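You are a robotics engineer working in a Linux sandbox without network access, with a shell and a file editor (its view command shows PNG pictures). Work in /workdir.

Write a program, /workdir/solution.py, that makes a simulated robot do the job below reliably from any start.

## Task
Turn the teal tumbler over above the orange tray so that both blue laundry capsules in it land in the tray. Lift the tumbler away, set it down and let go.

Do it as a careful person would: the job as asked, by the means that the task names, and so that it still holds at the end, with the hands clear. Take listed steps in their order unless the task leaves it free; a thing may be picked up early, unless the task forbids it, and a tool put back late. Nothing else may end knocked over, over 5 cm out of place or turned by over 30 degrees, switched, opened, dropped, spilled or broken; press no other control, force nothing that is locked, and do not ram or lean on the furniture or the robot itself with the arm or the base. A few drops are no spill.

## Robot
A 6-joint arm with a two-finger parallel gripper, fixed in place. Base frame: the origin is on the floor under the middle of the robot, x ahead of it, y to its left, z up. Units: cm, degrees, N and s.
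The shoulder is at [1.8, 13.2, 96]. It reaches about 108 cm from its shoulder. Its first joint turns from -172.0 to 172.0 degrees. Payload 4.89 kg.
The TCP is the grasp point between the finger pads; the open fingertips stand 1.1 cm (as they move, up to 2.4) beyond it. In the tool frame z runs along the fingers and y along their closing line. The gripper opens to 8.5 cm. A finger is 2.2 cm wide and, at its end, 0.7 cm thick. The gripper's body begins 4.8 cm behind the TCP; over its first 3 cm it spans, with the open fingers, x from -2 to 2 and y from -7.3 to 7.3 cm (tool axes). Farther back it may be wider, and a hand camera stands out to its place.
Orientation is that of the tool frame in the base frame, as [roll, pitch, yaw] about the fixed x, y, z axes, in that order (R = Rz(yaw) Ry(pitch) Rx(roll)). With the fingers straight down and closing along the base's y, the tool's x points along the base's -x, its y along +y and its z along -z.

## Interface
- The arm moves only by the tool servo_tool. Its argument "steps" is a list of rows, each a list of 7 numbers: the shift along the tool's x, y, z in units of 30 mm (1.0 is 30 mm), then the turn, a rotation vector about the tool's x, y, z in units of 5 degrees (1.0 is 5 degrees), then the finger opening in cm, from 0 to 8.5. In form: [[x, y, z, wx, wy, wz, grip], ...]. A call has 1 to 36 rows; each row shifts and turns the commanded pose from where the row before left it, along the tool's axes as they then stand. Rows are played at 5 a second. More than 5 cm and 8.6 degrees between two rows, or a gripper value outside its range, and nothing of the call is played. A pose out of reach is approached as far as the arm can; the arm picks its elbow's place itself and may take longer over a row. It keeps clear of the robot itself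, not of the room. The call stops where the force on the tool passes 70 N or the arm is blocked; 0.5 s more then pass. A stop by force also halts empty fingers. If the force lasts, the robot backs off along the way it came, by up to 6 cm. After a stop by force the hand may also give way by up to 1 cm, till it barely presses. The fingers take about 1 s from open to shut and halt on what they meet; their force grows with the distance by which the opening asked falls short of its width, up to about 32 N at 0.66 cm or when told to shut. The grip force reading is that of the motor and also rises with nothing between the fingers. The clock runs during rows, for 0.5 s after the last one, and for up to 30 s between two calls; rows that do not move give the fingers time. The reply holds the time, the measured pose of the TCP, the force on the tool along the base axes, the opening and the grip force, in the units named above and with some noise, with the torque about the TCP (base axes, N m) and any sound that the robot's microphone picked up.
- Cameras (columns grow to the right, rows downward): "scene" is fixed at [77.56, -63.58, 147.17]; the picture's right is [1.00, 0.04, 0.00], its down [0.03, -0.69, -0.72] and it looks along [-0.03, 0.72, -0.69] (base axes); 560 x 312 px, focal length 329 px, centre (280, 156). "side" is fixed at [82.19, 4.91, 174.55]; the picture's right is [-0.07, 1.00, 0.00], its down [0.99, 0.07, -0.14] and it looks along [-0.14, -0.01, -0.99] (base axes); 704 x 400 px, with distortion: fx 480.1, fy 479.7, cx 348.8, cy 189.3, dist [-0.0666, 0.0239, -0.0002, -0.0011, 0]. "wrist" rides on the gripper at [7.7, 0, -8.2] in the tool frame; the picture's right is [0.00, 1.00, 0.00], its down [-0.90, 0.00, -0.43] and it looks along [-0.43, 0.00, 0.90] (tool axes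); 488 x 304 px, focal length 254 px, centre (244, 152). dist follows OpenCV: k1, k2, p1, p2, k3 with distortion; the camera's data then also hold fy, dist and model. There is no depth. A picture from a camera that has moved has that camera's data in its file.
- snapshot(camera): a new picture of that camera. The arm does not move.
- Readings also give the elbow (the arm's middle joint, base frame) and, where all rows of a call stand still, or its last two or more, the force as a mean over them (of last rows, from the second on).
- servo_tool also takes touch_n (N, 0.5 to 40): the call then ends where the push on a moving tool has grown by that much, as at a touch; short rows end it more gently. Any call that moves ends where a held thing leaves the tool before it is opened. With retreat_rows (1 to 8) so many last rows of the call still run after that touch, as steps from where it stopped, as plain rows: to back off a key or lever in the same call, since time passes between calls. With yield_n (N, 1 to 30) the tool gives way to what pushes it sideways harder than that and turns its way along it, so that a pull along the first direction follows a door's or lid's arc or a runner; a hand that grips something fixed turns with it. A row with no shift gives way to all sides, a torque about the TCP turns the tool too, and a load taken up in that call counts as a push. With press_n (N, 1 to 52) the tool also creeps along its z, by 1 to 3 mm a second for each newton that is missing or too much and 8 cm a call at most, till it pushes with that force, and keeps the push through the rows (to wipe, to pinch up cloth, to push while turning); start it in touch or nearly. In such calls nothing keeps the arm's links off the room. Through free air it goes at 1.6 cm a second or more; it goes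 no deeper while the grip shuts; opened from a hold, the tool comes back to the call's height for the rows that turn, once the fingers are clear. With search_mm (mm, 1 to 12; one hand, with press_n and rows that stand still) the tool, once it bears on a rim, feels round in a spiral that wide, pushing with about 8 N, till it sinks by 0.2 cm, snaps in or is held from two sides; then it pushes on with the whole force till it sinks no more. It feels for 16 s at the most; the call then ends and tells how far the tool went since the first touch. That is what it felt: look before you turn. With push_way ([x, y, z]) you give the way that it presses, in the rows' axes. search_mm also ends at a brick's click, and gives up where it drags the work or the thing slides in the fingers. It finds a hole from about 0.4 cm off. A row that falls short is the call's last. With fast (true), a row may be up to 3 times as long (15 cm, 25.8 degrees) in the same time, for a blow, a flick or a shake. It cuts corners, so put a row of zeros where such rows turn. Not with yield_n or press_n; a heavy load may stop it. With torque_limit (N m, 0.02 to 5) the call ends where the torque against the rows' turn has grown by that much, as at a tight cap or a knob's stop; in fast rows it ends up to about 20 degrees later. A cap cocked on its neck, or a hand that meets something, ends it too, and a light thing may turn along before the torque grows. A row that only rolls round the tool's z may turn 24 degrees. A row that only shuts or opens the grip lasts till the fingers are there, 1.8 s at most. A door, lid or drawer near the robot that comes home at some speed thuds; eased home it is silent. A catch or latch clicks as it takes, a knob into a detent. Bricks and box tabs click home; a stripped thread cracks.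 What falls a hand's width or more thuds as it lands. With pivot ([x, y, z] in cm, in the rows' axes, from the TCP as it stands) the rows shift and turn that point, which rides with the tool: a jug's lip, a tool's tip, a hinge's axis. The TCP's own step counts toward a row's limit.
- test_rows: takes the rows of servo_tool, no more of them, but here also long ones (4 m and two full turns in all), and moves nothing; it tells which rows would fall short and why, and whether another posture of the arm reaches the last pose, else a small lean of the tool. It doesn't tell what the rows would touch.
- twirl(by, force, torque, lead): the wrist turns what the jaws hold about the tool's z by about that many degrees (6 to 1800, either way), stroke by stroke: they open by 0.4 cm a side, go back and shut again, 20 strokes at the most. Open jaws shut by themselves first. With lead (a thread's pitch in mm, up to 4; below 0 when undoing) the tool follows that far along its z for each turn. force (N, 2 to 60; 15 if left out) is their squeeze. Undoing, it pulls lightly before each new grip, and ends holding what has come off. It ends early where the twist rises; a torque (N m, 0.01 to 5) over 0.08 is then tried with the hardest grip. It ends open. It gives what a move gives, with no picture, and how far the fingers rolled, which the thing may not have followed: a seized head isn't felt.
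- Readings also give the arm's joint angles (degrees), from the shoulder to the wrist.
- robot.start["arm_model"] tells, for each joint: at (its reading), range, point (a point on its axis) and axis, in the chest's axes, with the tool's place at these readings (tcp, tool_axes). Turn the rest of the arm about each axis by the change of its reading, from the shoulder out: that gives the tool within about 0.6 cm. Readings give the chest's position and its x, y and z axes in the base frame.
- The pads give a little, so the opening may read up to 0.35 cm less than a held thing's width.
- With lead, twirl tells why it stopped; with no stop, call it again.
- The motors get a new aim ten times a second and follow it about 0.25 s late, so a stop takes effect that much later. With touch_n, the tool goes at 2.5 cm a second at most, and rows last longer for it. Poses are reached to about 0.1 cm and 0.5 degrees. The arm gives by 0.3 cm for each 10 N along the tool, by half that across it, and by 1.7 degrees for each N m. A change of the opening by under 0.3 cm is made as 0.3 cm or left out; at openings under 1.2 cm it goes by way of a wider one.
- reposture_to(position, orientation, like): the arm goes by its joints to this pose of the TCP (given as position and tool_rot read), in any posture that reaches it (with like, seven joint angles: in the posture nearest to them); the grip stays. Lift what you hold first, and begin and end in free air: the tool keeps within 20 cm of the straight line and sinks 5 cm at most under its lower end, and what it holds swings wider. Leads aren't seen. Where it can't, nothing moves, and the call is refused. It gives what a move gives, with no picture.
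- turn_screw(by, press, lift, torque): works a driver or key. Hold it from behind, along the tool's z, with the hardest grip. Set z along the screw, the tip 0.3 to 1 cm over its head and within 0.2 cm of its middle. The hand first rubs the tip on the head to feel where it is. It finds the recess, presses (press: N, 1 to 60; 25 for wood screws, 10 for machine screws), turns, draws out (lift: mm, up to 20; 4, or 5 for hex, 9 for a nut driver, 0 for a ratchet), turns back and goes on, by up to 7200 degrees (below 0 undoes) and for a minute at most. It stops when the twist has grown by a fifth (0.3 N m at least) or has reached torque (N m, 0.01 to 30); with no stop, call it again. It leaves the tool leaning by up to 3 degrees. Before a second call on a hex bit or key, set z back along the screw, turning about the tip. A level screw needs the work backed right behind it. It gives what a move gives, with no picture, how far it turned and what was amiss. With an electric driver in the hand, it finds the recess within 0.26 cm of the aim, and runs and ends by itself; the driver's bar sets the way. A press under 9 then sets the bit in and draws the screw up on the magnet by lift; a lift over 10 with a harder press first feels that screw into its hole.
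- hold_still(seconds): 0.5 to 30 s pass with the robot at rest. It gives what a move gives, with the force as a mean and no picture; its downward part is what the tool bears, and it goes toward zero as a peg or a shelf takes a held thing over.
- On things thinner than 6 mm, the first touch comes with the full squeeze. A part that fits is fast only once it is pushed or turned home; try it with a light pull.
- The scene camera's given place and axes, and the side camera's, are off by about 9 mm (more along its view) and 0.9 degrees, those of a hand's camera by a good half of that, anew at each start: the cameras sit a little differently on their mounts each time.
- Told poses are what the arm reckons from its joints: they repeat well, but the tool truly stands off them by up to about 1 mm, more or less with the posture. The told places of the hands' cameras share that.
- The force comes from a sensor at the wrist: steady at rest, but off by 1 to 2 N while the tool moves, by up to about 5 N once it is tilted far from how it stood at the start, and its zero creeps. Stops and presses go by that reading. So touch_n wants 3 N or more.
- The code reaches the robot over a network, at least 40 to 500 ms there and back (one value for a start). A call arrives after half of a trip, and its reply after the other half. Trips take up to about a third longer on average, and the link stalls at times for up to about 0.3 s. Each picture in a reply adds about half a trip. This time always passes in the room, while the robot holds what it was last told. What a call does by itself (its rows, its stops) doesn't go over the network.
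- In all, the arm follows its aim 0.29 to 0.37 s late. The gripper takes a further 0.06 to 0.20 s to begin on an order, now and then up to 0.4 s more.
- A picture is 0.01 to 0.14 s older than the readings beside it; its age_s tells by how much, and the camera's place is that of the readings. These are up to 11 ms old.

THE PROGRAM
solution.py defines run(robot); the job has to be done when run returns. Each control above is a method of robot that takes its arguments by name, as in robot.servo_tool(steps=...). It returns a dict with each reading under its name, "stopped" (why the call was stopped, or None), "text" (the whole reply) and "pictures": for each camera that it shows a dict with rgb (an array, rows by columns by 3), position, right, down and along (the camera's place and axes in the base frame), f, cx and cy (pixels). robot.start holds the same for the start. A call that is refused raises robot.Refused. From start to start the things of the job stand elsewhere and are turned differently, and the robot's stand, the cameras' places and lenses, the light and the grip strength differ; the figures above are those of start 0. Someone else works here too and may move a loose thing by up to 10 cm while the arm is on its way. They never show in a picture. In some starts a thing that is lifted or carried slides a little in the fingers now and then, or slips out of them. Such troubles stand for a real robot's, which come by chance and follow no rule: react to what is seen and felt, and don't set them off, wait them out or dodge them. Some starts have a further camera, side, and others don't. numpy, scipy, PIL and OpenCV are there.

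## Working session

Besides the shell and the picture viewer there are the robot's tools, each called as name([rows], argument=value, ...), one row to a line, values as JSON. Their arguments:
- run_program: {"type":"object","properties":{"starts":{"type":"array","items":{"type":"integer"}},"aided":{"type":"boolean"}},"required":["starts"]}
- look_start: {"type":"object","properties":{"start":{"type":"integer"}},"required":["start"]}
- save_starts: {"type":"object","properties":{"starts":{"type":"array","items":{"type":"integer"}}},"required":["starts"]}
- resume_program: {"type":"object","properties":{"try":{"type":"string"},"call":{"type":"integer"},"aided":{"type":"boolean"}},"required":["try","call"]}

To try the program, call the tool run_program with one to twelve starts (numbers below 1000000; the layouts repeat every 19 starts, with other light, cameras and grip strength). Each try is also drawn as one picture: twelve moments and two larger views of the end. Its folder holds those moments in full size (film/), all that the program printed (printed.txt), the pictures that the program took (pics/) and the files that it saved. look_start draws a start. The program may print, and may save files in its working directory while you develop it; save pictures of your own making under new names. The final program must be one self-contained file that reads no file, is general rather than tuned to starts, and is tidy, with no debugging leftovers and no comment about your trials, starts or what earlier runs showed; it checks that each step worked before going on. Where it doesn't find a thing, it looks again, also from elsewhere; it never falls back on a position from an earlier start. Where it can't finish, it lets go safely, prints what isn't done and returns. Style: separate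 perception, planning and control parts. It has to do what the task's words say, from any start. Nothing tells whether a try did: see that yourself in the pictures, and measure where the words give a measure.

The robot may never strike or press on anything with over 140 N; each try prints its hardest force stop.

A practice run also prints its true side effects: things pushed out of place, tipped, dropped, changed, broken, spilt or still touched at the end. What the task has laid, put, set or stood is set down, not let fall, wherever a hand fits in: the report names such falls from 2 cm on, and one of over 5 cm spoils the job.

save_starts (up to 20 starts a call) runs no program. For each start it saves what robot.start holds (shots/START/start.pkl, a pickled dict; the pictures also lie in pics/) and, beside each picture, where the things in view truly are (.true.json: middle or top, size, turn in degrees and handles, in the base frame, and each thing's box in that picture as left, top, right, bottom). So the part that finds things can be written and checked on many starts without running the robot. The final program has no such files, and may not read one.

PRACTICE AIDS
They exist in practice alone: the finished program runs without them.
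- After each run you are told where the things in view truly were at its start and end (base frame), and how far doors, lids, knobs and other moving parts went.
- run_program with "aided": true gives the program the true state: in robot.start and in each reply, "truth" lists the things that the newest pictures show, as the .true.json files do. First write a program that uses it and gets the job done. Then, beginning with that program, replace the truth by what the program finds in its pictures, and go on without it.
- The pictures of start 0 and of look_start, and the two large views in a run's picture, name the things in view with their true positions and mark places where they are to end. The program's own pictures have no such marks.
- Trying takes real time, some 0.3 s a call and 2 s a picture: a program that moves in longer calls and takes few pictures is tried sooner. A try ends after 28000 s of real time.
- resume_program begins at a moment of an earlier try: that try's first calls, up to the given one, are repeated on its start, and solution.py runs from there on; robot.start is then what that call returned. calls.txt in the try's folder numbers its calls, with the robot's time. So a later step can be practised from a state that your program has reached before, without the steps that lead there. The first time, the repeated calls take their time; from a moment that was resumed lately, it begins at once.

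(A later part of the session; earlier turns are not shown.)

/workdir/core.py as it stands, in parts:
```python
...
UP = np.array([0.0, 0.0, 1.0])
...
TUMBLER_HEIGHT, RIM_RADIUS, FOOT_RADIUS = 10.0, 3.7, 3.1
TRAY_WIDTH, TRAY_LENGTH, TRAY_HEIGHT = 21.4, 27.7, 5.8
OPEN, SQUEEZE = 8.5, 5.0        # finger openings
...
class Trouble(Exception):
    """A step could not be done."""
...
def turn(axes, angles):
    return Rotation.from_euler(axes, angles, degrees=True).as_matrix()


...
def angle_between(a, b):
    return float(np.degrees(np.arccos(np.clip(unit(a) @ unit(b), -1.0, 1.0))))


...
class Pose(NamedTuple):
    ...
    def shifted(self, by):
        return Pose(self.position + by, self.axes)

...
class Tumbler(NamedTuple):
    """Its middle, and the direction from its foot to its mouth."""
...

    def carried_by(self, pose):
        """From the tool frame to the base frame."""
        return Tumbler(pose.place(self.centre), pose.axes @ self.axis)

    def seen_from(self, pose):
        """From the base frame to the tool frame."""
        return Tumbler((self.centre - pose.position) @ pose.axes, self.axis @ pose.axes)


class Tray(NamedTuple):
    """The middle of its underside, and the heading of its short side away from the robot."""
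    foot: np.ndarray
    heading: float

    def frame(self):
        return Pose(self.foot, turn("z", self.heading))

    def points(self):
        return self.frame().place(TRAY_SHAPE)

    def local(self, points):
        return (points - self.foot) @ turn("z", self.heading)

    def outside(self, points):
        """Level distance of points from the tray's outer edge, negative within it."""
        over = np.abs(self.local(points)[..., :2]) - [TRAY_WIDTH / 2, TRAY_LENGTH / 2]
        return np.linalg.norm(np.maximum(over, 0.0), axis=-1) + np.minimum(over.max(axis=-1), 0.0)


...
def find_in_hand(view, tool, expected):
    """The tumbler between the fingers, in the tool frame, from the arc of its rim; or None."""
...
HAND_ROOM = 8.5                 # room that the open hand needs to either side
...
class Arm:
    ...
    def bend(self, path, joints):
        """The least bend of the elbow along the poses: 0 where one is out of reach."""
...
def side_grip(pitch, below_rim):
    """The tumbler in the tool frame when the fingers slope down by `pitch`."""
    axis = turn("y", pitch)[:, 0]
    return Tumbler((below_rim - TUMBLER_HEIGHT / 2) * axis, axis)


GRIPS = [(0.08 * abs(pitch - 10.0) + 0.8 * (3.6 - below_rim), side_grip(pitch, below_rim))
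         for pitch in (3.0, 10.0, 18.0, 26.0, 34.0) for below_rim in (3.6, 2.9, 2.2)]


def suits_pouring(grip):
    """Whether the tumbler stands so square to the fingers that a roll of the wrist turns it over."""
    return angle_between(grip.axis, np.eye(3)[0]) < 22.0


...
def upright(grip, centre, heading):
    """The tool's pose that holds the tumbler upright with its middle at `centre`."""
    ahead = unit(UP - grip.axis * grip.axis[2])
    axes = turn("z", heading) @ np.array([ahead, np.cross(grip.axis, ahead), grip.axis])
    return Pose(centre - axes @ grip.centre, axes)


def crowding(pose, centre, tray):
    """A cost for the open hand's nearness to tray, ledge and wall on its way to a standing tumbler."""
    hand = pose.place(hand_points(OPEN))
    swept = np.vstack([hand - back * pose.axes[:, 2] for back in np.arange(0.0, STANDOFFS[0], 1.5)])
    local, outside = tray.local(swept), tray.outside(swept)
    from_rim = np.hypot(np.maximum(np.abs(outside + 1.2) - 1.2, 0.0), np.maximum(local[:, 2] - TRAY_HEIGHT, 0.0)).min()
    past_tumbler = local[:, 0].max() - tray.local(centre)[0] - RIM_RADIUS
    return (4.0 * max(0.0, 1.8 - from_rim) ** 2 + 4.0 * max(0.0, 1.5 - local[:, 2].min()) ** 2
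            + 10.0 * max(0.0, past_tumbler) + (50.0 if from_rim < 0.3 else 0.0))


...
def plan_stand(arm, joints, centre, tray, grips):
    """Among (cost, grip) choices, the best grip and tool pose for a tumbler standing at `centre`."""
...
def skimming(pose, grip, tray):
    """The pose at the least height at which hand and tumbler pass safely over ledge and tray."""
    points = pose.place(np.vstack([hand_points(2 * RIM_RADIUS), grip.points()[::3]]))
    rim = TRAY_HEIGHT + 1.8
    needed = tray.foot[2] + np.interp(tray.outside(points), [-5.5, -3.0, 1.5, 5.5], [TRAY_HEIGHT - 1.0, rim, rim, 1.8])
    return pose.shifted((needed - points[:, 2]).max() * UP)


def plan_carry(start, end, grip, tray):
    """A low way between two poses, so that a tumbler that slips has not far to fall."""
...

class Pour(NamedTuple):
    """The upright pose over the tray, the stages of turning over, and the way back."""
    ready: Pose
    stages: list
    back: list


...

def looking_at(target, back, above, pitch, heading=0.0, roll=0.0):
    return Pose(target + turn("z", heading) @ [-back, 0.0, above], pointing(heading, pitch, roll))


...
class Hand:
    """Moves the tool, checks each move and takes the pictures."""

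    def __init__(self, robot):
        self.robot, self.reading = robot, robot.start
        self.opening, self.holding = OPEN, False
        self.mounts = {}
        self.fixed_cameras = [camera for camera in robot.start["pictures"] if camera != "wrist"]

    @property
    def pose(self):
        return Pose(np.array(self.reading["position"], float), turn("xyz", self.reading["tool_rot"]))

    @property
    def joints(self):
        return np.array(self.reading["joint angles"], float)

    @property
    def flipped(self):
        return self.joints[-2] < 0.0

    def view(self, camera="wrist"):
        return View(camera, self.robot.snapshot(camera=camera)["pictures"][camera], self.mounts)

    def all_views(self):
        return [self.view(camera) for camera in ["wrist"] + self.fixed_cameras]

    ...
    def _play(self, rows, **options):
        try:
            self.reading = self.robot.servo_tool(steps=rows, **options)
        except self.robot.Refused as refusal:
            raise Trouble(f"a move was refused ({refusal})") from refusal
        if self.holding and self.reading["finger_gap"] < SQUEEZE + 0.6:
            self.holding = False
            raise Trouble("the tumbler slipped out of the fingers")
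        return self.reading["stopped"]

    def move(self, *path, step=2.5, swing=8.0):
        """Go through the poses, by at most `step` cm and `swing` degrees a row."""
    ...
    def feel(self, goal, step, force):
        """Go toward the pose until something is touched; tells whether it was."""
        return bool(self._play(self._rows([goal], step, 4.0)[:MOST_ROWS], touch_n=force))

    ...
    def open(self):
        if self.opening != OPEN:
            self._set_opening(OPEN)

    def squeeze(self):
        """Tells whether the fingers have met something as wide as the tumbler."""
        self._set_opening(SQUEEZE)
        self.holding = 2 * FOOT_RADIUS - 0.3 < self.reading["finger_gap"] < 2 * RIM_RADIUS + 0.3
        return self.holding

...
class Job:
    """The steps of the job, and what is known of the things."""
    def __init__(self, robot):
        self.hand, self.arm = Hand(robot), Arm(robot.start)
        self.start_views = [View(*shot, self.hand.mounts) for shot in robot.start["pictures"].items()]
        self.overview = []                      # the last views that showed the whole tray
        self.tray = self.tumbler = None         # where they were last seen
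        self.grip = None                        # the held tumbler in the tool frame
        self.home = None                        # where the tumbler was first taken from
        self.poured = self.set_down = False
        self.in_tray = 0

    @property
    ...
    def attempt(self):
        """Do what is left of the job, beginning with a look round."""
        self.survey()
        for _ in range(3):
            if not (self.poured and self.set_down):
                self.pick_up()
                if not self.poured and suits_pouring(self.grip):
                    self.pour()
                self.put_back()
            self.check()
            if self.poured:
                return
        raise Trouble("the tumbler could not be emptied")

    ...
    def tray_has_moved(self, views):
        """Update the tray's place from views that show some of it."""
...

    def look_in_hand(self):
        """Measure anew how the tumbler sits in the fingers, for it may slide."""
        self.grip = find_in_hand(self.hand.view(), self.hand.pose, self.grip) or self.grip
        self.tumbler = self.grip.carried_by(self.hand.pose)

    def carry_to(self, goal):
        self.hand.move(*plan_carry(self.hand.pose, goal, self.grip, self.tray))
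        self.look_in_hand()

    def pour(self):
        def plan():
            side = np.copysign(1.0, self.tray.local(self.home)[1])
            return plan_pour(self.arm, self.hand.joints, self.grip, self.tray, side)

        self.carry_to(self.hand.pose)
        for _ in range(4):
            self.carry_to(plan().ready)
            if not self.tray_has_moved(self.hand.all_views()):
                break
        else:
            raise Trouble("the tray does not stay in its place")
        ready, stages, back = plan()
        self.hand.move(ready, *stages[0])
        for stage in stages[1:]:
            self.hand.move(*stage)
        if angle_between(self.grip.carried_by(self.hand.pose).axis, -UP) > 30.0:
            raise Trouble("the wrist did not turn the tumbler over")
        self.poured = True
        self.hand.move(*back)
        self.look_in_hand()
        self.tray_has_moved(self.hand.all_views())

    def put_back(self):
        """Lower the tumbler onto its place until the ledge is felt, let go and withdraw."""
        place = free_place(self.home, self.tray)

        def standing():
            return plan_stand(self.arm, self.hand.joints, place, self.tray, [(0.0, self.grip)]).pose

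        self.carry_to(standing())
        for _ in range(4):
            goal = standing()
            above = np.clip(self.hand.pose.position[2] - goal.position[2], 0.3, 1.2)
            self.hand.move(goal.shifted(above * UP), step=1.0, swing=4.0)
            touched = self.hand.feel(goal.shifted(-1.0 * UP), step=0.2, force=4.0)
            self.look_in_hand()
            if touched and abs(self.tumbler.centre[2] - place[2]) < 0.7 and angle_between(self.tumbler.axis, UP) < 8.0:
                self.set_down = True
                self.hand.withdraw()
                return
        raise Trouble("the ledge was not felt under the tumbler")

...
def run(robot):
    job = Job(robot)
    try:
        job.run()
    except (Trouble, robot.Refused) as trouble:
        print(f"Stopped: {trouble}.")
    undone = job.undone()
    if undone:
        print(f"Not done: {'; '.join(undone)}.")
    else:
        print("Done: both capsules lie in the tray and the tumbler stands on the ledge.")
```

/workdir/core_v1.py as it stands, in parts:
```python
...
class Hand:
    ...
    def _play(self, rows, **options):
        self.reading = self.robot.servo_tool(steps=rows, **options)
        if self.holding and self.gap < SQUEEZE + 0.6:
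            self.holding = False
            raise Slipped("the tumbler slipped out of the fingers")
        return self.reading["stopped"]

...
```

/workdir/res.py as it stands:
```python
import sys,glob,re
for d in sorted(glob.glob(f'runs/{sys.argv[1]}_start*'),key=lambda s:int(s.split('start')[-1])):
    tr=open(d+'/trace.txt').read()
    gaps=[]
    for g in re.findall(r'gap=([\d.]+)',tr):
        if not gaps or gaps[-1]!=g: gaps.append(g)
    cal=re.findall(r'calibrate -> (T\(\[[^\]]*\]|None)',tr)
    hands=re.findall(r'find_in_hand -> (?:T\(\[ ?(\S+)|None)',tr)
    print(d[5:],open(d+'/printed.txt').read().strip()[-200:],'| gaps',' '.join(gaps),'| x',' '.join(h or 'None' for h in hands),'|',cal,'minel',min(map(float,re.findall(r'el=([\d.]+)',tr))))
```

```bash
cd /workdir && python3 res.py 006 | grep -v '^Setback' | sed 's/Done: both capsules lie in the tray and the tumbler stands on the ledge./OK/' && cat runs/006_start36/trace.txt | cut -c1-210 | sed -n 26,110p
```

```text
006_start31 OK | gaps 8.53 7.05 8.53 | x -1.44 -1.46 -1.43 -1.46 -1.47 -1.45 | ['T([ 94.44 -41.96  70.04]'] minel 40.2
006_start32 OK | gaps 8.51 7.07 7.1 7.07 6.96 6.85 8.51 | x -1.4 -1.41 -1.81 -1.66 -0.96 -0.93 | ['T([ 82.56 -12.58  70.17]'] minel 73.8
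006_start33 OK | gaps 8.52 6.92 6.88 8.52 | x -1.38 -1.35 -1.4 -1.1 -1.1 -1.07 | ['T([ 95.63 -31.17  70.23]'] minel 53.7
006_start34 OK | gaps 8.53 7.04 8.53 | x -1.45 -1.45 -1.46 -1.49 -1.46 -1.45 | ['T([ 99.19 -24.44  70.09]'] minel 41.3
006_start35 OK | gaps 8.53 6.98 6.95 6.88 6.77 8.53 | x -1.48 -1.51 -1.5 -1.39 -0.78 -0.77 | ['T([ 92.62 -53.37  69.94]'] minel 24.4
006_start36 Setback: the hand has no free way to the tumbler's place.
OK | gaps 8.53 6.88 6.8 6.75 6.15 8.53 6.88 8.53 | x -1.58 -1.57 -1.56 -0.4 3.39 3.56 -1.49 -1.47 -1.51 | ['T([ 97.76 -37.97  70.09]'] minel 31.4
006_start37 OK | gaps 8.52 6.92 8.48 | x -1.43 -1.4 -1.44 -1.41 -1.42 -1.39 | ['T([ 90.52 -12.49  70.13]'] minel 77.3
006_start38 OK | gaps 8.53 7.05 8.47 | x -1.51 -1.46 -1.47 -1.49 -1.46 -1.49 | ['T([ 89.38 -23.1   70.08]'] minel 71.7
006_start39 OK | gaps 8.52 7.05 7.09 6.84 6.76 6.72 8.52 | x -1.59 -2.03 -1.25 -0.61 -0.27 -0.29 | ['T([ 93.2  -31.14  70.08]'] minel 59.3
006_start40 OK | gaps 8.52 6.88 6.84 8.52 | x -1.48 -1.47 -1.56 -1.52 -1.2 -1.17 | ['T([ 93.04 -30.27  70.1 ]'] minel 57.4
006_start41 OK | gaps 8.52 6.93 6.81 6.75 6.69 6.63 8.52 | x -1.43 -1.39 -0.88 0.3 0.33 0.33 | ['T([ 91.74 -25.01  70.09]'] minel 68.0
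006_start42 OK | gaps 8.51 7.04 8.51 | x -1.39 -1.39 -1.48 -1.38 -1.43 -1.41 | ['T([ 84.31 -24.37  70.03]'] minel 81.0
      find_tumbler -> T([ 97.65 -37.94  70.17],[0. 0. 1.]) (0.01s)
      follow_tray -> Tray([94.12 10.27 65.1 ],-0.2) (0.03s)
      plan_stand -> T([-1.38 -0.    0.24],[ 0.985  0.    -0.174]) P([ 97.6 -37.9  71.6],[ 0.97 -0.17 -0.17]) (0.08s)
16 servo attempt/pick_up/reach_round t=21.5 [90.93, -36.77, 72.73] F=[-2.7, 2.5, 2.2] gap=8.53 0.2 el=59.6 q6=-5.3  
17 snaps attempt/pick_up/reach_round wrist
      find_tumbler -> T([ 97.68 -37.94  70.12],[0. 0. 1.]) (0.01s)
18 servo attempt/pick_up/reach_round t=22.9 [91.81, -36.89, 72.54] F=[-1.8, 1.9, 2.1] gap=8.53 0.1 el=57.2 q6=-5.3  
19 servo attempt/pick_up/reach_round t=26.0 [97.71, -37.93, 71.64] F=[-2.1, 2.3, 2.1] gap=8.53 0.2 el=36.7 q6=-5.2  
20 snaps attempt/pick_up/reach_round wrist
      find_in_hand -> T([-1.58  0.05  0.22],[ 0.983  0.003 -0.185]) (0.02s)
21 servo attempt/pick_up t=28.2 [97.68, -37.93, 71.64] F=[-2.6, 2.2, 2.9] gap=6.88 23.2 el=36.7 q6=-5.1  
22 servo attempt/pour/carry_to t=29.5 [97.65, -37.95, 73.5] F=[-2.2, 2.5, 1.7] gap=6.88 23.6 el=37.9 q6=-5.2  
23 snaps attempt/pour/carry_to/look_in_hand wrist
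      find_in_hand -> T([-1.57 -0.05  0.27],[ 0.983  0.002 -0.184]) (0.02s)
24 servo attempt/pour/carry_to t=35.5 [94.36, 5.29, 77.2] F=[-2.4, 2.2, 1.7] gap=6.88 23.9 el=73.7 q6=-1.4  
25 snaps attempt/pour/carry_to/look_in_hand wrist
      find_in_hand -> T([-1.56 -0.03  0.32],[ 0.983  0.006 -0.184]) (0.02s)
26 snaps attempt/pour wrist
27 snaps attempt/pour scene
28 snaps attempt/pour side
      follow_tray -> Tray([93.92 10.18 65.04],0.9) (0.07s)
29 servo attempt/pour t=41.5 [94.07, 5.2, 76.37] F=[-1.8, 2.1, 1.1] gap=6.8 23.2 el=56.2 q6=-86.7  
30 servo attempt/pour t=45.9 [94.07, 5.2, 77.94] F=[-2.4, 1.2, 1.3] gap=6.8 24.2 el=64.3 q6=-132.5  
31 servo attempt/pour t=48.3 [94.05, 5.3, 85.63] F=[-1.6, 1.8, 2.8] gap=6.75 23.9 el=82.3 q6=-169.4  
32 servo attempt/pour t=53.8 [94.08, 5.25, 77.2] F=[-1.9, 1.7, 2.6] gap=6.75 24.1 el=74.4 q6=-1.8  
33 snaps attempt/pour/look_in_hand wrist
      find_in_hand -> T([-0.4  -0.04  0.22],[ 0.976 -0.002 -0.217]) (0.03s)
34 snaps attempt/pour wrist
35 snaps attempt/pour scene
36 snaps attempt/pour side
      follow_tray -> Tray([93.89 10.18 65.04],0.7) (0.07s)
      plan_stand -> T([-0.4  -0.04  0.22],[ 0.976 -0.002 -0.217]) P([ 97.5 -38.   70.6],[ 0.96 -0.17 -0.22]) (0.01s)
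37 servo attempt/put_back/carry_to t=60.8 [97.53, -37.98, 72.38] F=[-2.3, 2.3, 1.6] gap=6.15 23.9 el=35.2 q6=-5.8  
38 snaps attempt/put_back/carry_to/look_in_hand wrist
      find_in_hand -> T([ 3.39 -0.   -0.14],[ 0.978 -0.006 -0.208]) (0.02s)
39 snaps let_go/look_in_hand wrist
      find_in_hand -> T([ 3.56 -0.03 -0.2 ],[ 0.979 -0.005 -0.206]) (0.03s)
40 servo let_go t=66.5 [97.33, -37.9, 66.75] F=[-5.5, 1.5, 1.2] gap=6.15 23.6 el=31.4 q6=-6.1 stopped in row 21: the force on the tool changed by as much as was asked; the commanded pose now lies on the row's l
41 servo let_go t=68.4 [97.34, -37.88, 66.86] F=[-5.2, 2.6, 3.4] gap=8.53 0.1 el=32.1 q6=-6.2  
42 servo let_go t=71.8 [88.81, -36.37, 77.71] F=[-1.8, 2.5, 1.0] gap=8.53 0.3 el=65.0 q6=-7.0  
43 servo attempt/survey t=75.2 [67.15, -5.89, 102.18] F=[-1.8, 2.0, 2.3] gap=8.53 0.0 el=103.8 q6=-14.0  
44 snaps attempt/survey wrist
45 snaps attempt/survey scene
46 snaps attempt/survey side
      find_tray -> Tray([93.91 10.28 65.14],-0.8) (0.07s)
      follow_tray -> Tray([93.91 10.28 65.1 ],-0.8) (0.05s)
      find_tumbler -> T([ 97.84 -38.07  70.06],[0. 0. 1.]) (0.01s)
      plan_stand -> T([-1.38 -0.    0.24],[ 0.985  0.    -0.174]) P([ 97.8 -38.1  71.5],[ 0.97 -0.17 -0.17]) (0.08s)
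47 servo attempt/pick_up/reach_round t=81.9 [85.33, -35.86, 73.75] F=[-2.3, 2.5, 1.9] gap=8.53 0.1 el=73.7 q6=-6.1  
48 snaps attempt/pick_up/reach_round wrist
49 snaps attempt/pick_up/reach_round scene
50 snaps attempt/pick_up/reach_round side
      find_tumbler -> T([ 97.46 -37.84  70.16],[0. 0. 1.]) (0.01s)
      follow_tray -> Tray([93.91 10.28 65.1 ],-0.8) (0.03s)
      plan_stand -> T([-1.38 -0.    0.24],[ 0.985  0.    -0.174]) P([ 97.5 -37.8  71.6],[ 0.97 -0.17 -0.17]) (0.08s)
51 servo attempt/pick_up/reach_round t=84.5 [90.62, -36.61, 72.73] F=[-2.5, 2.6, 2.7] gap=8.53 0.0 el=60.6 q6=-5.5  
52 snaps attempt/pick_up/reach_round wrist
      find_tumbler -> T([ 97.5  -37.87  70.12],[0. 0. 1.]) (0.01s)
53 servo attempt/pick_up/reach_round t=86.0 [91.71, -36.85, 72.56] F=[-2.6, 2.8, 1.9] gap=8.53 0.2 el=57.9 q6=-5.4  
54 servo attempt/pick_up/reach_round t=89.2 [97.55, -37.84, 71.54] F=[-2.6, 2.2, 2.7] gap=8.53 0.1 el=37.2 q6=-4.9  
55 snaps attempt/pick_up/reach_round wrist
      find_in_hand -> T([-1.49  0.05  0.19],[ 0.981 -0.003 -0.192]) (0.02s)
56 servo attempt/pick_up t=91.5 [97.54, -37.85, 71.57] F=[-2.4, 2.2, 3.2] gap=6.88 23.8 el=37.3 q6=-4.9  
      plan_stand -> T([-1.49  0.05  0.19],[ 0.981 -0.003 -0.192]) P([ 97.8 -37.9  71.6],[ 0.97 -0.17 -0.19]) (0.01s)
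57 servo attempt/put_back/carry_to t=92.8 [97.74, -37.91, 73.36] F=[-1.6, 2.1, 1.5] gap=6.88 23.7 el=36.7 q6=-5.1  
58 snaps attempt/put_back/carry_to/look_in_hand wrist
      find_in_hand -> T([-1.47 -0.04  0.25],[ 0.982 -0.002 -0.191]) (0.02s)
      plan_stand -> T([-1.47 -0.04  0.25],[ 0.982 -0.002 -0.191]) P([ 97.7 -38.   71.6],[ 0.97 -0.17 -0.19]) (0.01s)
59 servo attempt/put_back t=94.3 [97.76, -38.02, 72.83] F=[-2.7, 2.5, 1.8] gap=6.88 23.6 el=35.4 q6=-5.6  
60 servo attempt/put_back t=97.0 [97.68, -37.98, 71.61] F=[-2.2, 2.1, 3.3] gap=6.88 24.5 el=35.7 q6=-5.2 stopped in row 10: the force on the tool changed by as much as was asked; the commanded pose now lies on 
61 snaps attempt/put_back/look_in_hand wrist
      find_in_hand -> T([-1.51 -0.03  0.27],[ 0.982 -0.002 -0.19 ]) (0.02s)
62 servo attempt/put_back t=99.2 [97.68, -37.98, 71.6] F=[-2.1, 2.3, 3.2] gap=8.53 0.1 el=35.7 q6=-5.2  
63 servo attempt/put_back t=102.6 [88.99, -36.42, 82.31] F=[-2.2, 2.6, 2.3] gap=8.53 0.1 el=65.9 q6=-6.1  
64 servo attempt/check t=104.0 [90.75, -36.66, 88.02] F=[-1.3, 2.2, 1.9] gap=8.53 0.0 el=45.8 q6=-12.4  
65 snaps attempt/check wrist
      find_tumbler -> T([ 97.7  -37.98  70.  ],[0. 0. 1.]) (0.01s)
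      holds_capsule -> False (0.00s)
66 servo attempt/check t=108.0 [79.92, 10.29, 92.99] F=[-1.9, 1.7, 2.6] gap=8.53 0.0 el=85.7 q6=-1.8  
67 snaps attempt/check wrist
      count_capsules -> 2 (0.00s)
```

View /workdir/runs/006_start36/film.png

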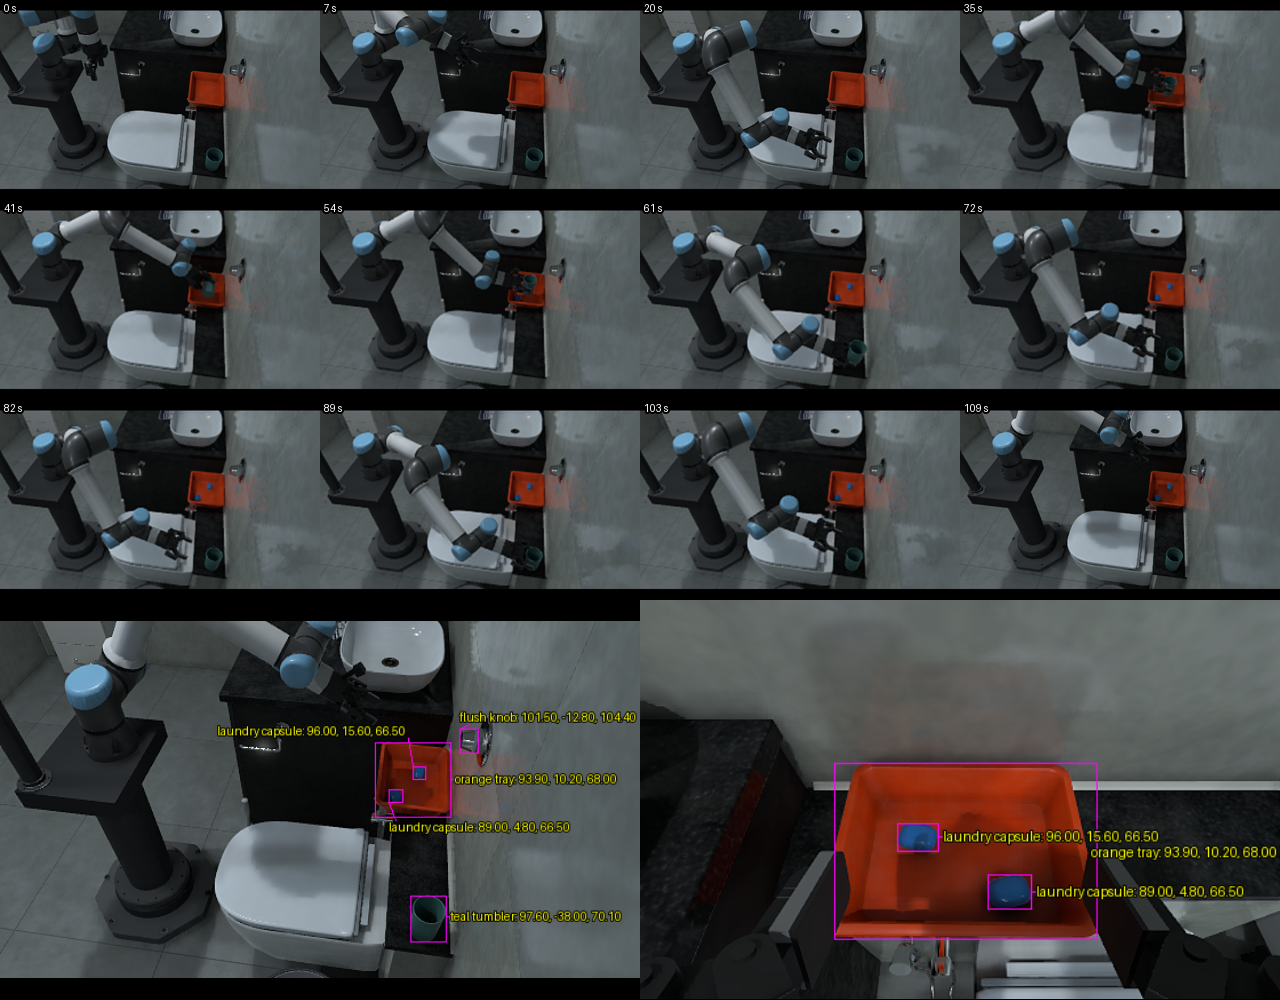

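```bash
cd /workdir && cp core.py core_v2.py && python3 - <<'EOF'
s=open('core.py').read()
def rep(a,b):
    global s
    assert s.count(a)==1,(a,s.count(a))
    s=s.replace(a,b)
def between(a,b,new):
    global s
    i=s.index(a); j=s.index(b,i)
    s=s[:i]+new+s[j:]
rep('''GRIPS = [(0.08 * abs(pitch - 10.0) + 0.8 * (3.6 - below_rim), side_grip(pitch, below_rim))
         for pitch in (3.0, 10.0, 18.0, 26.0, 34.0) for below_rim in (3.6, 2.9, 2.2)]
''','''GRIPS = [(0.08 * abs(pitch - 10.0) + 0.8 * (3.0 - below_rim), side_grip(pitch, below_rim))
         for pitch in (3.0, 10.0, 18.0, 26.0, 34.0) for below_rim in (3.0, 2.2)]


def held_low(grip):
    """Whether the fingers are well below the tumbler's middle."""
    return grip.centre @ grip.axis > 0.5
''')
rep('''    """Whether the tumbler stands so square to the fingers that a roll of the wrist turns it over."""
    return angle_between(grip.axis, np.eye(3)[0]) < 22.0
''','''    """Whether the tumbler sits safely, and so square to the fingers that a roll turns it over."""
    return not held_low(grip) and angle_between(grip.axis, np.eye(3)[0]) < 22.0
''')
rep('''    """A cost for the open hand's nearness to tray, ledge and wall on its way to a standing tumbler."""''',
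    '''    """A cost for the open hand's nearness to tray and wall on its way to a standing tumbler."""''')
rep('''    return (4.0 * max(0.0, 1.8 - from_rim) ** 2 + 4.0 * max(0.0, 1.5 - local[:, 2].min()) ** 2
            + 10.0 * max(0.0, past_tumbler) + (50.0 if from_rim < 0.3 else 0.0))
''','''    return 4.0 * max(0.0, 1.8 - from_rim) ** 2 + 10.0 * max(0.0, past_tumbler) + (50.0 if from_rim < 0.3 else 0.0)
''')
between('class Pour(NamedTuple):','def looking_at(','''TURNED_OVER = 170.0
POUR_STAGES = (np.arange(0.0, 86.0, 5.0), np.arange(87.5, 131.0, 2.5), np.arange(135.0, TURNED_OVER + 1.0, 5.0))


class Pour(NamedTuple):
    """The mouth rolls over along the tray, away from `side` (+1 left, -1 right).

    While the tumbler lies about level the hand slopes down by `slope`, so that the lip gets near
    the tray. It turns slowest where the capsules slide out.
    """
    tray: Tray
    side: float
    slope: float

    def pose(self, grip, angle):
        frame = self.tray.frame()
        level = upright(grip, frame.place(np.array([0.0, 5.0 * self.side, 0.0])), self.tray.heading)
        slope = np.interp(angle, [0.0, 75.0, 130.0, TURNED_OVER], [0.0, self.slope, self.slope, 0.0])
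        swing = frame.axes @ turn("xy", [self.side * angle, slope]) @ frame.axes.T
        return skimming(Pose(level.position, swing @ level.axes), grip, self.tray)

    def path(self, grip, angles):
        return [self.pose(grip, angle) for angle in angles]

    def way_back(self, grip):
        """Up, clear of the capsules, and upright again."""
        return [self._replace(slope=0.0).pose(grip, share * TURNED_OVER).shifted(2.0 * share * UP)
                for share in np.linspace(1.0, 0.0, 23)]


def plan_pour(arm, joints, grip, tray, home):
    """The pour with the steepest slope that the arm reaches with ease."""
    for slope in (30.0, 24.0, 18.0, 12.0, 0.0):
        pour = Pour(tray, np.copysign(1.0, tray.local(home)[1]), slope)
        if arm.bend(pour.path(grip, np.linspace(0.0, TURNED_OVER, 13)), joints) > 20.0:
            return pour
    raise Trouble("the tray is out of reach")


def free_place(home, tray, grip):
    """The tumbler's own place, or one near it where the hand has room.

    With a low grip the hand's body has to hang in front of the ledge, so the place moves toward
    the line of the tray's middle, which the ledge is known to bear.
    """
    ahead, aside, height = tray.local(home)
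    if held_low(grip):
        ahead -= np.clip(ahead - 1.0, 0.0, 4.5)
    aside = np.copysign(max(abs(aside), TRAY_LENGTH / 2 + HAND_ROOM), aside)
    return tray.frame().place(np.array([ahead, aside, height]))


''')
rep('''    @property
    def flipped(self):''','''    @property
    def gap(self):
        return self.reading["finger_gap"]

    @property
    def flipped(self):''')
rep('''self.holding and self.reading["finger_gap"] < SQUEEZE''','''self.holding and self.gap < SQUEEZE''')
rep('''< self.reading["finger_gap"] < 2 * RIM''','''< self.gap < 2 * RIM''')
rep('''        self.grip = None                        # the held tumbler in the tool frame
''','''        self.grip = self.grip_gap = None        # the held tumbler in the tool frame, and its width there
''')
rep('''                    self.set_down = False
                    return
''','''                    self.grip_gap, self.set_down = self.hand.gap, False
                    return
''')
between('    def look_in_hand(self):','    def put_back(self):','''    def look_in_hand(self):
        """Measure anew how the tumbler sits in the fingers. It tapers, so a slide shows in the gap too."""
        felt = self.grip.slid((self.grip_gap - self.hand.gap) / TAPER)
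        self.grip, self.grip_gap = find_in_hand(self.hand.view(), self.hand.pose, felt) or felt, self.hand.gap
        self.tumbler = self.grip.carried_by(self.hand.pose)

    def carry_to(self, goal):
        self.hand.move(*plan_carry(self.hand.pose, goal, self.grip, self.tray))
        self.look_in_hand()

    def carry_over_tray(self):
        """Lift the tumbler and bring it to where the tray now stands; gives the plan for pouring."""
        self.carry_to(self.hand.pose)
        for _ in range(4):
            pour = plan_pour(self.arm, self.hand.joints, self.grip, self.tray, self.home)
            self.carry_to(pour.pose(self.grip, 0.0))
            if not self.tray_has_moved(self.hand.all_views()):
                return pour
        raise Trouble("the tray does not stay in its place")

    def turn_over(self, pour):
        for angles in POUR_STAGES:
            self.hand.move(*pour.path(self.grip, angles))
            if abs(self.hand.gap - self.grip_gap) > 0.1:
                self.look_in_hand()
        if angle_between(self.grip.carried_by(self.hand.pose).axis, -UP) > 30.0:
            raise Trouble("the wrist did not turn the tumbler over")
        self.poured = True
        self.hand.move(*pour.way_back(self.grip))
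        self.look_in_hand()
        self.tray_has_moved(self.hand.all_views())

    def empty(self):
        """Pour the capsules out, unless the tumbler has to be gripped anew first."""
        if suits_pouring(self.grip):
            pour = self.carry_over_tray()
            if suits_pouring(self.grip):
                self.turn_over(pour)

''')
rep('''                if not self.poured and suits_pouring(self.grip):
                    self.pour()
''','''                if not self.poured:
                    self.empty()
''')
between('''        place = free_place(self.home, self.tray)
''','''                self.set_down = True''','''        def standing():
            place = free_place(self.home, self.tray, self.grip)
            return plan_stand(self.arm, self.hand.joints, place, self.tray, [(0.0, self.grip)]).pose

        self.carry_to(standing())
        for _ in range(4):
            goal = standing()
            above = max(self.hand.pose.position[2] - goal.position[2], 0.5)
            self.hand.move(goal.shifted(above * UP), step=1.0, swing=4.0)
            touched = self.hand.feel(goal.shifted(-1.0 * UP), step=0.2, force=4.0)
            self.look_in_hand()
            if touched and self.tumbler.stands_on(self.ledge):
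''')
rep('''    def carried_by(self, pose):''','''    def slid(self, distance):
        return Tumbler(self.centre + distance * self.axis, self.axis)

    def stands_on(self, height):
        return abs(self.centre[2] - TUMBLER_HEIGHT / 2 - height) < 0.8 and angle_between(self.axis, UP) < 8.0

    def carried_by(self, pose):''')
between('''
    def seen_from(self, pose):''','''

class Tray(NamedTuple)''','')
rep('''TRAY_WIDTH, TRAY_LENGTH, TRAY_HEIGHT = 21.4''','''TAPER = 2 * (RIM_RADIUS - FOOT_RADIUS) / TUMBLER_HEIGHT
TRAY_WIDTH, TRAY_LENGTH, TRAY_HEIGHT = 21.4''')
open('core.py','w').write(s)
EOF
python3 -c "import core" && awk 'length>120{print FILENAME": "FNR": "length}' core.py; grep -n seen_from core.py; sed -n 70,110p core.py
```

```text
        return self.shifted(-distance * self.axes[:, 2])


def twist_between(start, end):
    """The rotation vector from one pose to the other, in the first one's axes."""
    return Rotation.from_matrix(start.axes.T @ end.axes).as_rotvec(degrees=True)


def blend(start, end, share):
    swing = Rotation.from_rotvec(share * twist_between(start, end), degrees=True).as_matrix()
    return Pose(start.position + share * (end.position - start.position), start.axes @ swing)


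class Tumbler(NamedTuple):
    """Its middle, and the direction from its foot to its mouth."""
    centre: np.ndarray
    axis: np.ndarray

    def points(self):
        across = unit(np.cross(self.axis, np.eye(3)[np.argmin(np.abs(self.axis))]))
        return TUMBLER_SHAPE @ np.array([across, np.cross(self.axis, across), self.axis]) + self.centre

    def slid(self, distance):
        return Tumbler(self.centre + distance * self.axis, self.axis)

    def stands_on(self, height):
        return abs(self.centre[2] - TUMBLER_HEIGHT / 2 - height) < 0.8 and angle_between(self.axis, UP) < 8.0

    def carried_by(self, pose):
        """From the tool frame to the base frame."""
        return Tumbler(pose.place(self.centre), pose.axes @ self.axis)


class Tray(NamedTuple):
    """The middle of its underside, and the heading of its short side away from the robot."""
    foot: np.ndarray
    heading: float

    def frame(self):
        return Pose(self.foot, turn("z", self.heading))
```

```bash
cd /workdir && python3 - <<'EOF'
import pickle,json,glob
print(json.load(open(glob.glob('shots/3/pics/*side.true.json')[0] if glob.glob('shots/3/pics/*side.true.json') else glob.glob('shots/3/pics/*scene.true.json')[0])))
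EOF
cat > faults.py <<'EOF'


# ---- fault injection for practice (aided runs only)
_TABLE = {-11: 'tumbler+8', -72: 'tumbler-late', 121: 'tray+9', -90: 'tray-9', 128: 'drop-lift', 16: 'drop-tray', 86: 'drop-level',
          151: 'drop-return', 99: 'drop-tray', 29: 'low', -173: 'drop-tray', 22: 'drop-over', -178: 'drop-return', -43: 'drop-tray',
          -89: 'stop-pour', 8: 'tumbler-last', -69: 'tumbler-early', 170: 'low', 84: 'low'}
_run2 = _run
def _run(p):
    t = [x for x in p.start['truth'] if 'tumbler' in x['name']][0]
    ang = t.get('turn', t.get('turned', t.get('yaw')))
    fault = _TABLE[min(_TABLE, key=lambda a: abs(a - ang))]
    print('FAULT', fault)
    st = {'n': {}, 'dropped': False}
    keep = {}
    def hook(cls, name, before):
        f = keep[(cls, name)] = getattr(cls, name)
        def w(self, *a, **k):
            st['n'][name] = st['n'].get(name, 0) + 1
            before(self, st['n'][name], *a)
            return f(self, *a, **k)
        setattr(cls, name, w)
    def move_t(job, d): job.tumbler = Tumbler(job.tumbler.centre + d, UP)
    def drop(hand):
        hand.reading = p.servo_tool(steps=[[0.0] * 6 + [8.5]] * 4)
        hand.holding = False; st['dropped'] = True
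        raise Trouble('the tumbler slipped out of the fingers (staged)')
    rows0 = Hand._rows; keep[(Hand, '_rows')] = rows0
    def rows(self, *a):
        r = rows0(self, *a)
        if self.opening == OPEN: st['dropped'] = False
        return [x[:6] + [8.5] for x in r] if st['dropped'] else r
    Hand._rows = rows
    if fault == 'tumbler+8': hook(Job, 'reach_round', lambda j, n: n == 1 and move_t(j, [0, -9, 0]))
    if fault == 'tumbler-early': hook(Job, 'measure', lambda j, n: n == 1 and move_t(j, [0, 10, 0]))
    if fault == 'tumbler-late': hook(Job, 'plan_grasp', lambda j, n: n == 3 and move_t(j, [0, -9, 0]))
    if fault == 'tumbler-last':
        f = keep[(Job, 'spot_tumbler')] = Job.spot_tumbler
        def sp(self, v):
            r = f(self, v); st['n']['s'] = st['n'].get('s', 0) + 1
            if st['n']['s'] == 5: move_t(self, [0, -10, 0])
            return r
        Job.spot_tumbler = sp
    if fault.startswith('tray'):
        def mt(j, n):
            if n == 1: j.tray = Tray(j.tray.foot + [0, float(fault[4:]), 0], j.tray.heading + 6)
        hook(Job, 'carry_over_tray', mt)
    if fault == 'drop-lift': hook(Job, 'carry_to', lambda j, n, g: n == 2 and drop(j.hand))
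    if fault == 'drop-tray': hook(Job, 'turn_over', lambda j, n, g: n == 1 and drop(j.hand))
    if fault in ('drop-level', 'drop-over', 'stop-pour'):
        def dm(h, n, *path):
            a = angle_between(h.pose.axes[:, 0], UP)
            if h.holding and not st.get('done') and a > (160 if fault == 'drop-over' else 70):
                st['done'] = True
                if fault == 'stop-pour': raise Trouble('a move ended early (staged)')
                drop(h)
        hook(Hand, 'move', dm)
    if fault == 'drop-return':
        def dr(j, n):
            if n == 1:
                g = plan_stand(j.arm, j.hand.joints, j.home, j.tray, [(0.0, j.grip)]).pose
                path = plan_carry(j.hand.pose, g, j.grip, j.tray)
                j.hand.move(*path[:-4]); drop(j.hand)
        hook(Job, 'put_back', dr)
    if fault == 'low':
        def low(j, n):
            if n == 1:
                j.hand.move(j.hand.pose.shifted(4.8 * UP), step=1.0) if False else None
                pose = j.hand.pose
                j.hand.open()
                ahead = pose.axes[:, 2] * [1, 1, 0]; ahead = ahead / np.linalg.norm(ahead)
                j.hand.feel(pose.shifted(-4.5 * UP), step=0.3, force=4.0)
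                j.hand.move(j.hand.pose.shifted(0.3 * UP))
                j.hand.squeeze(); j.look_in_hand()
        hook(Job, 'empty', low)
    try: _run2(p)
    finally:
        for (c, n), f in keep.items(): setattr(c, n, f)
EOF
cat core.py devtail.py faults.py > solution.py; python3 -c "import solution"
```

```text
{'time_s': 0.0, 'things': [{'name': 'teal tumbler', 'centre': [91.5, -25.0, 70.1], 'size': [7.4, 7.2, 10.0], 'yaw': -90.0, 'tilt': 0, 'foot_top_z': [65.1, 75.1], 'box': [417, 87, 461, 137]}, {'name': 'orange tray', 'centre': [88.9, 5.3, 68.0], 'size': [27.6, 21.3, 5.8], 'yaw': -91.0, 'tilt': 0, 'foot_top_z': [65.1, 70.9], 'box': [203, 101, 369, 241]}, {'name': 'laundry capsule', 'centre': [91.5, -25.0, 68.5], 'size': [4.8, 3.6, 2.0], 'yaw': -90.0, 'tilt': 0, 'foot_top_z': [67.5, 69.5], 'box': [423, 108, 448, 124]}, {'name': 'flush knob', 'centre': [96.5, -17.8, 104.4], 'handles': [[94.8, -17.8, 104.4]], 'moves': 'slides', 'axis': [1.0, 0.0, 0.0], 'now': -0.0, 'shut_open': [0.0, 0.8], 'box': [392, -12, 430, 26]}]}
```

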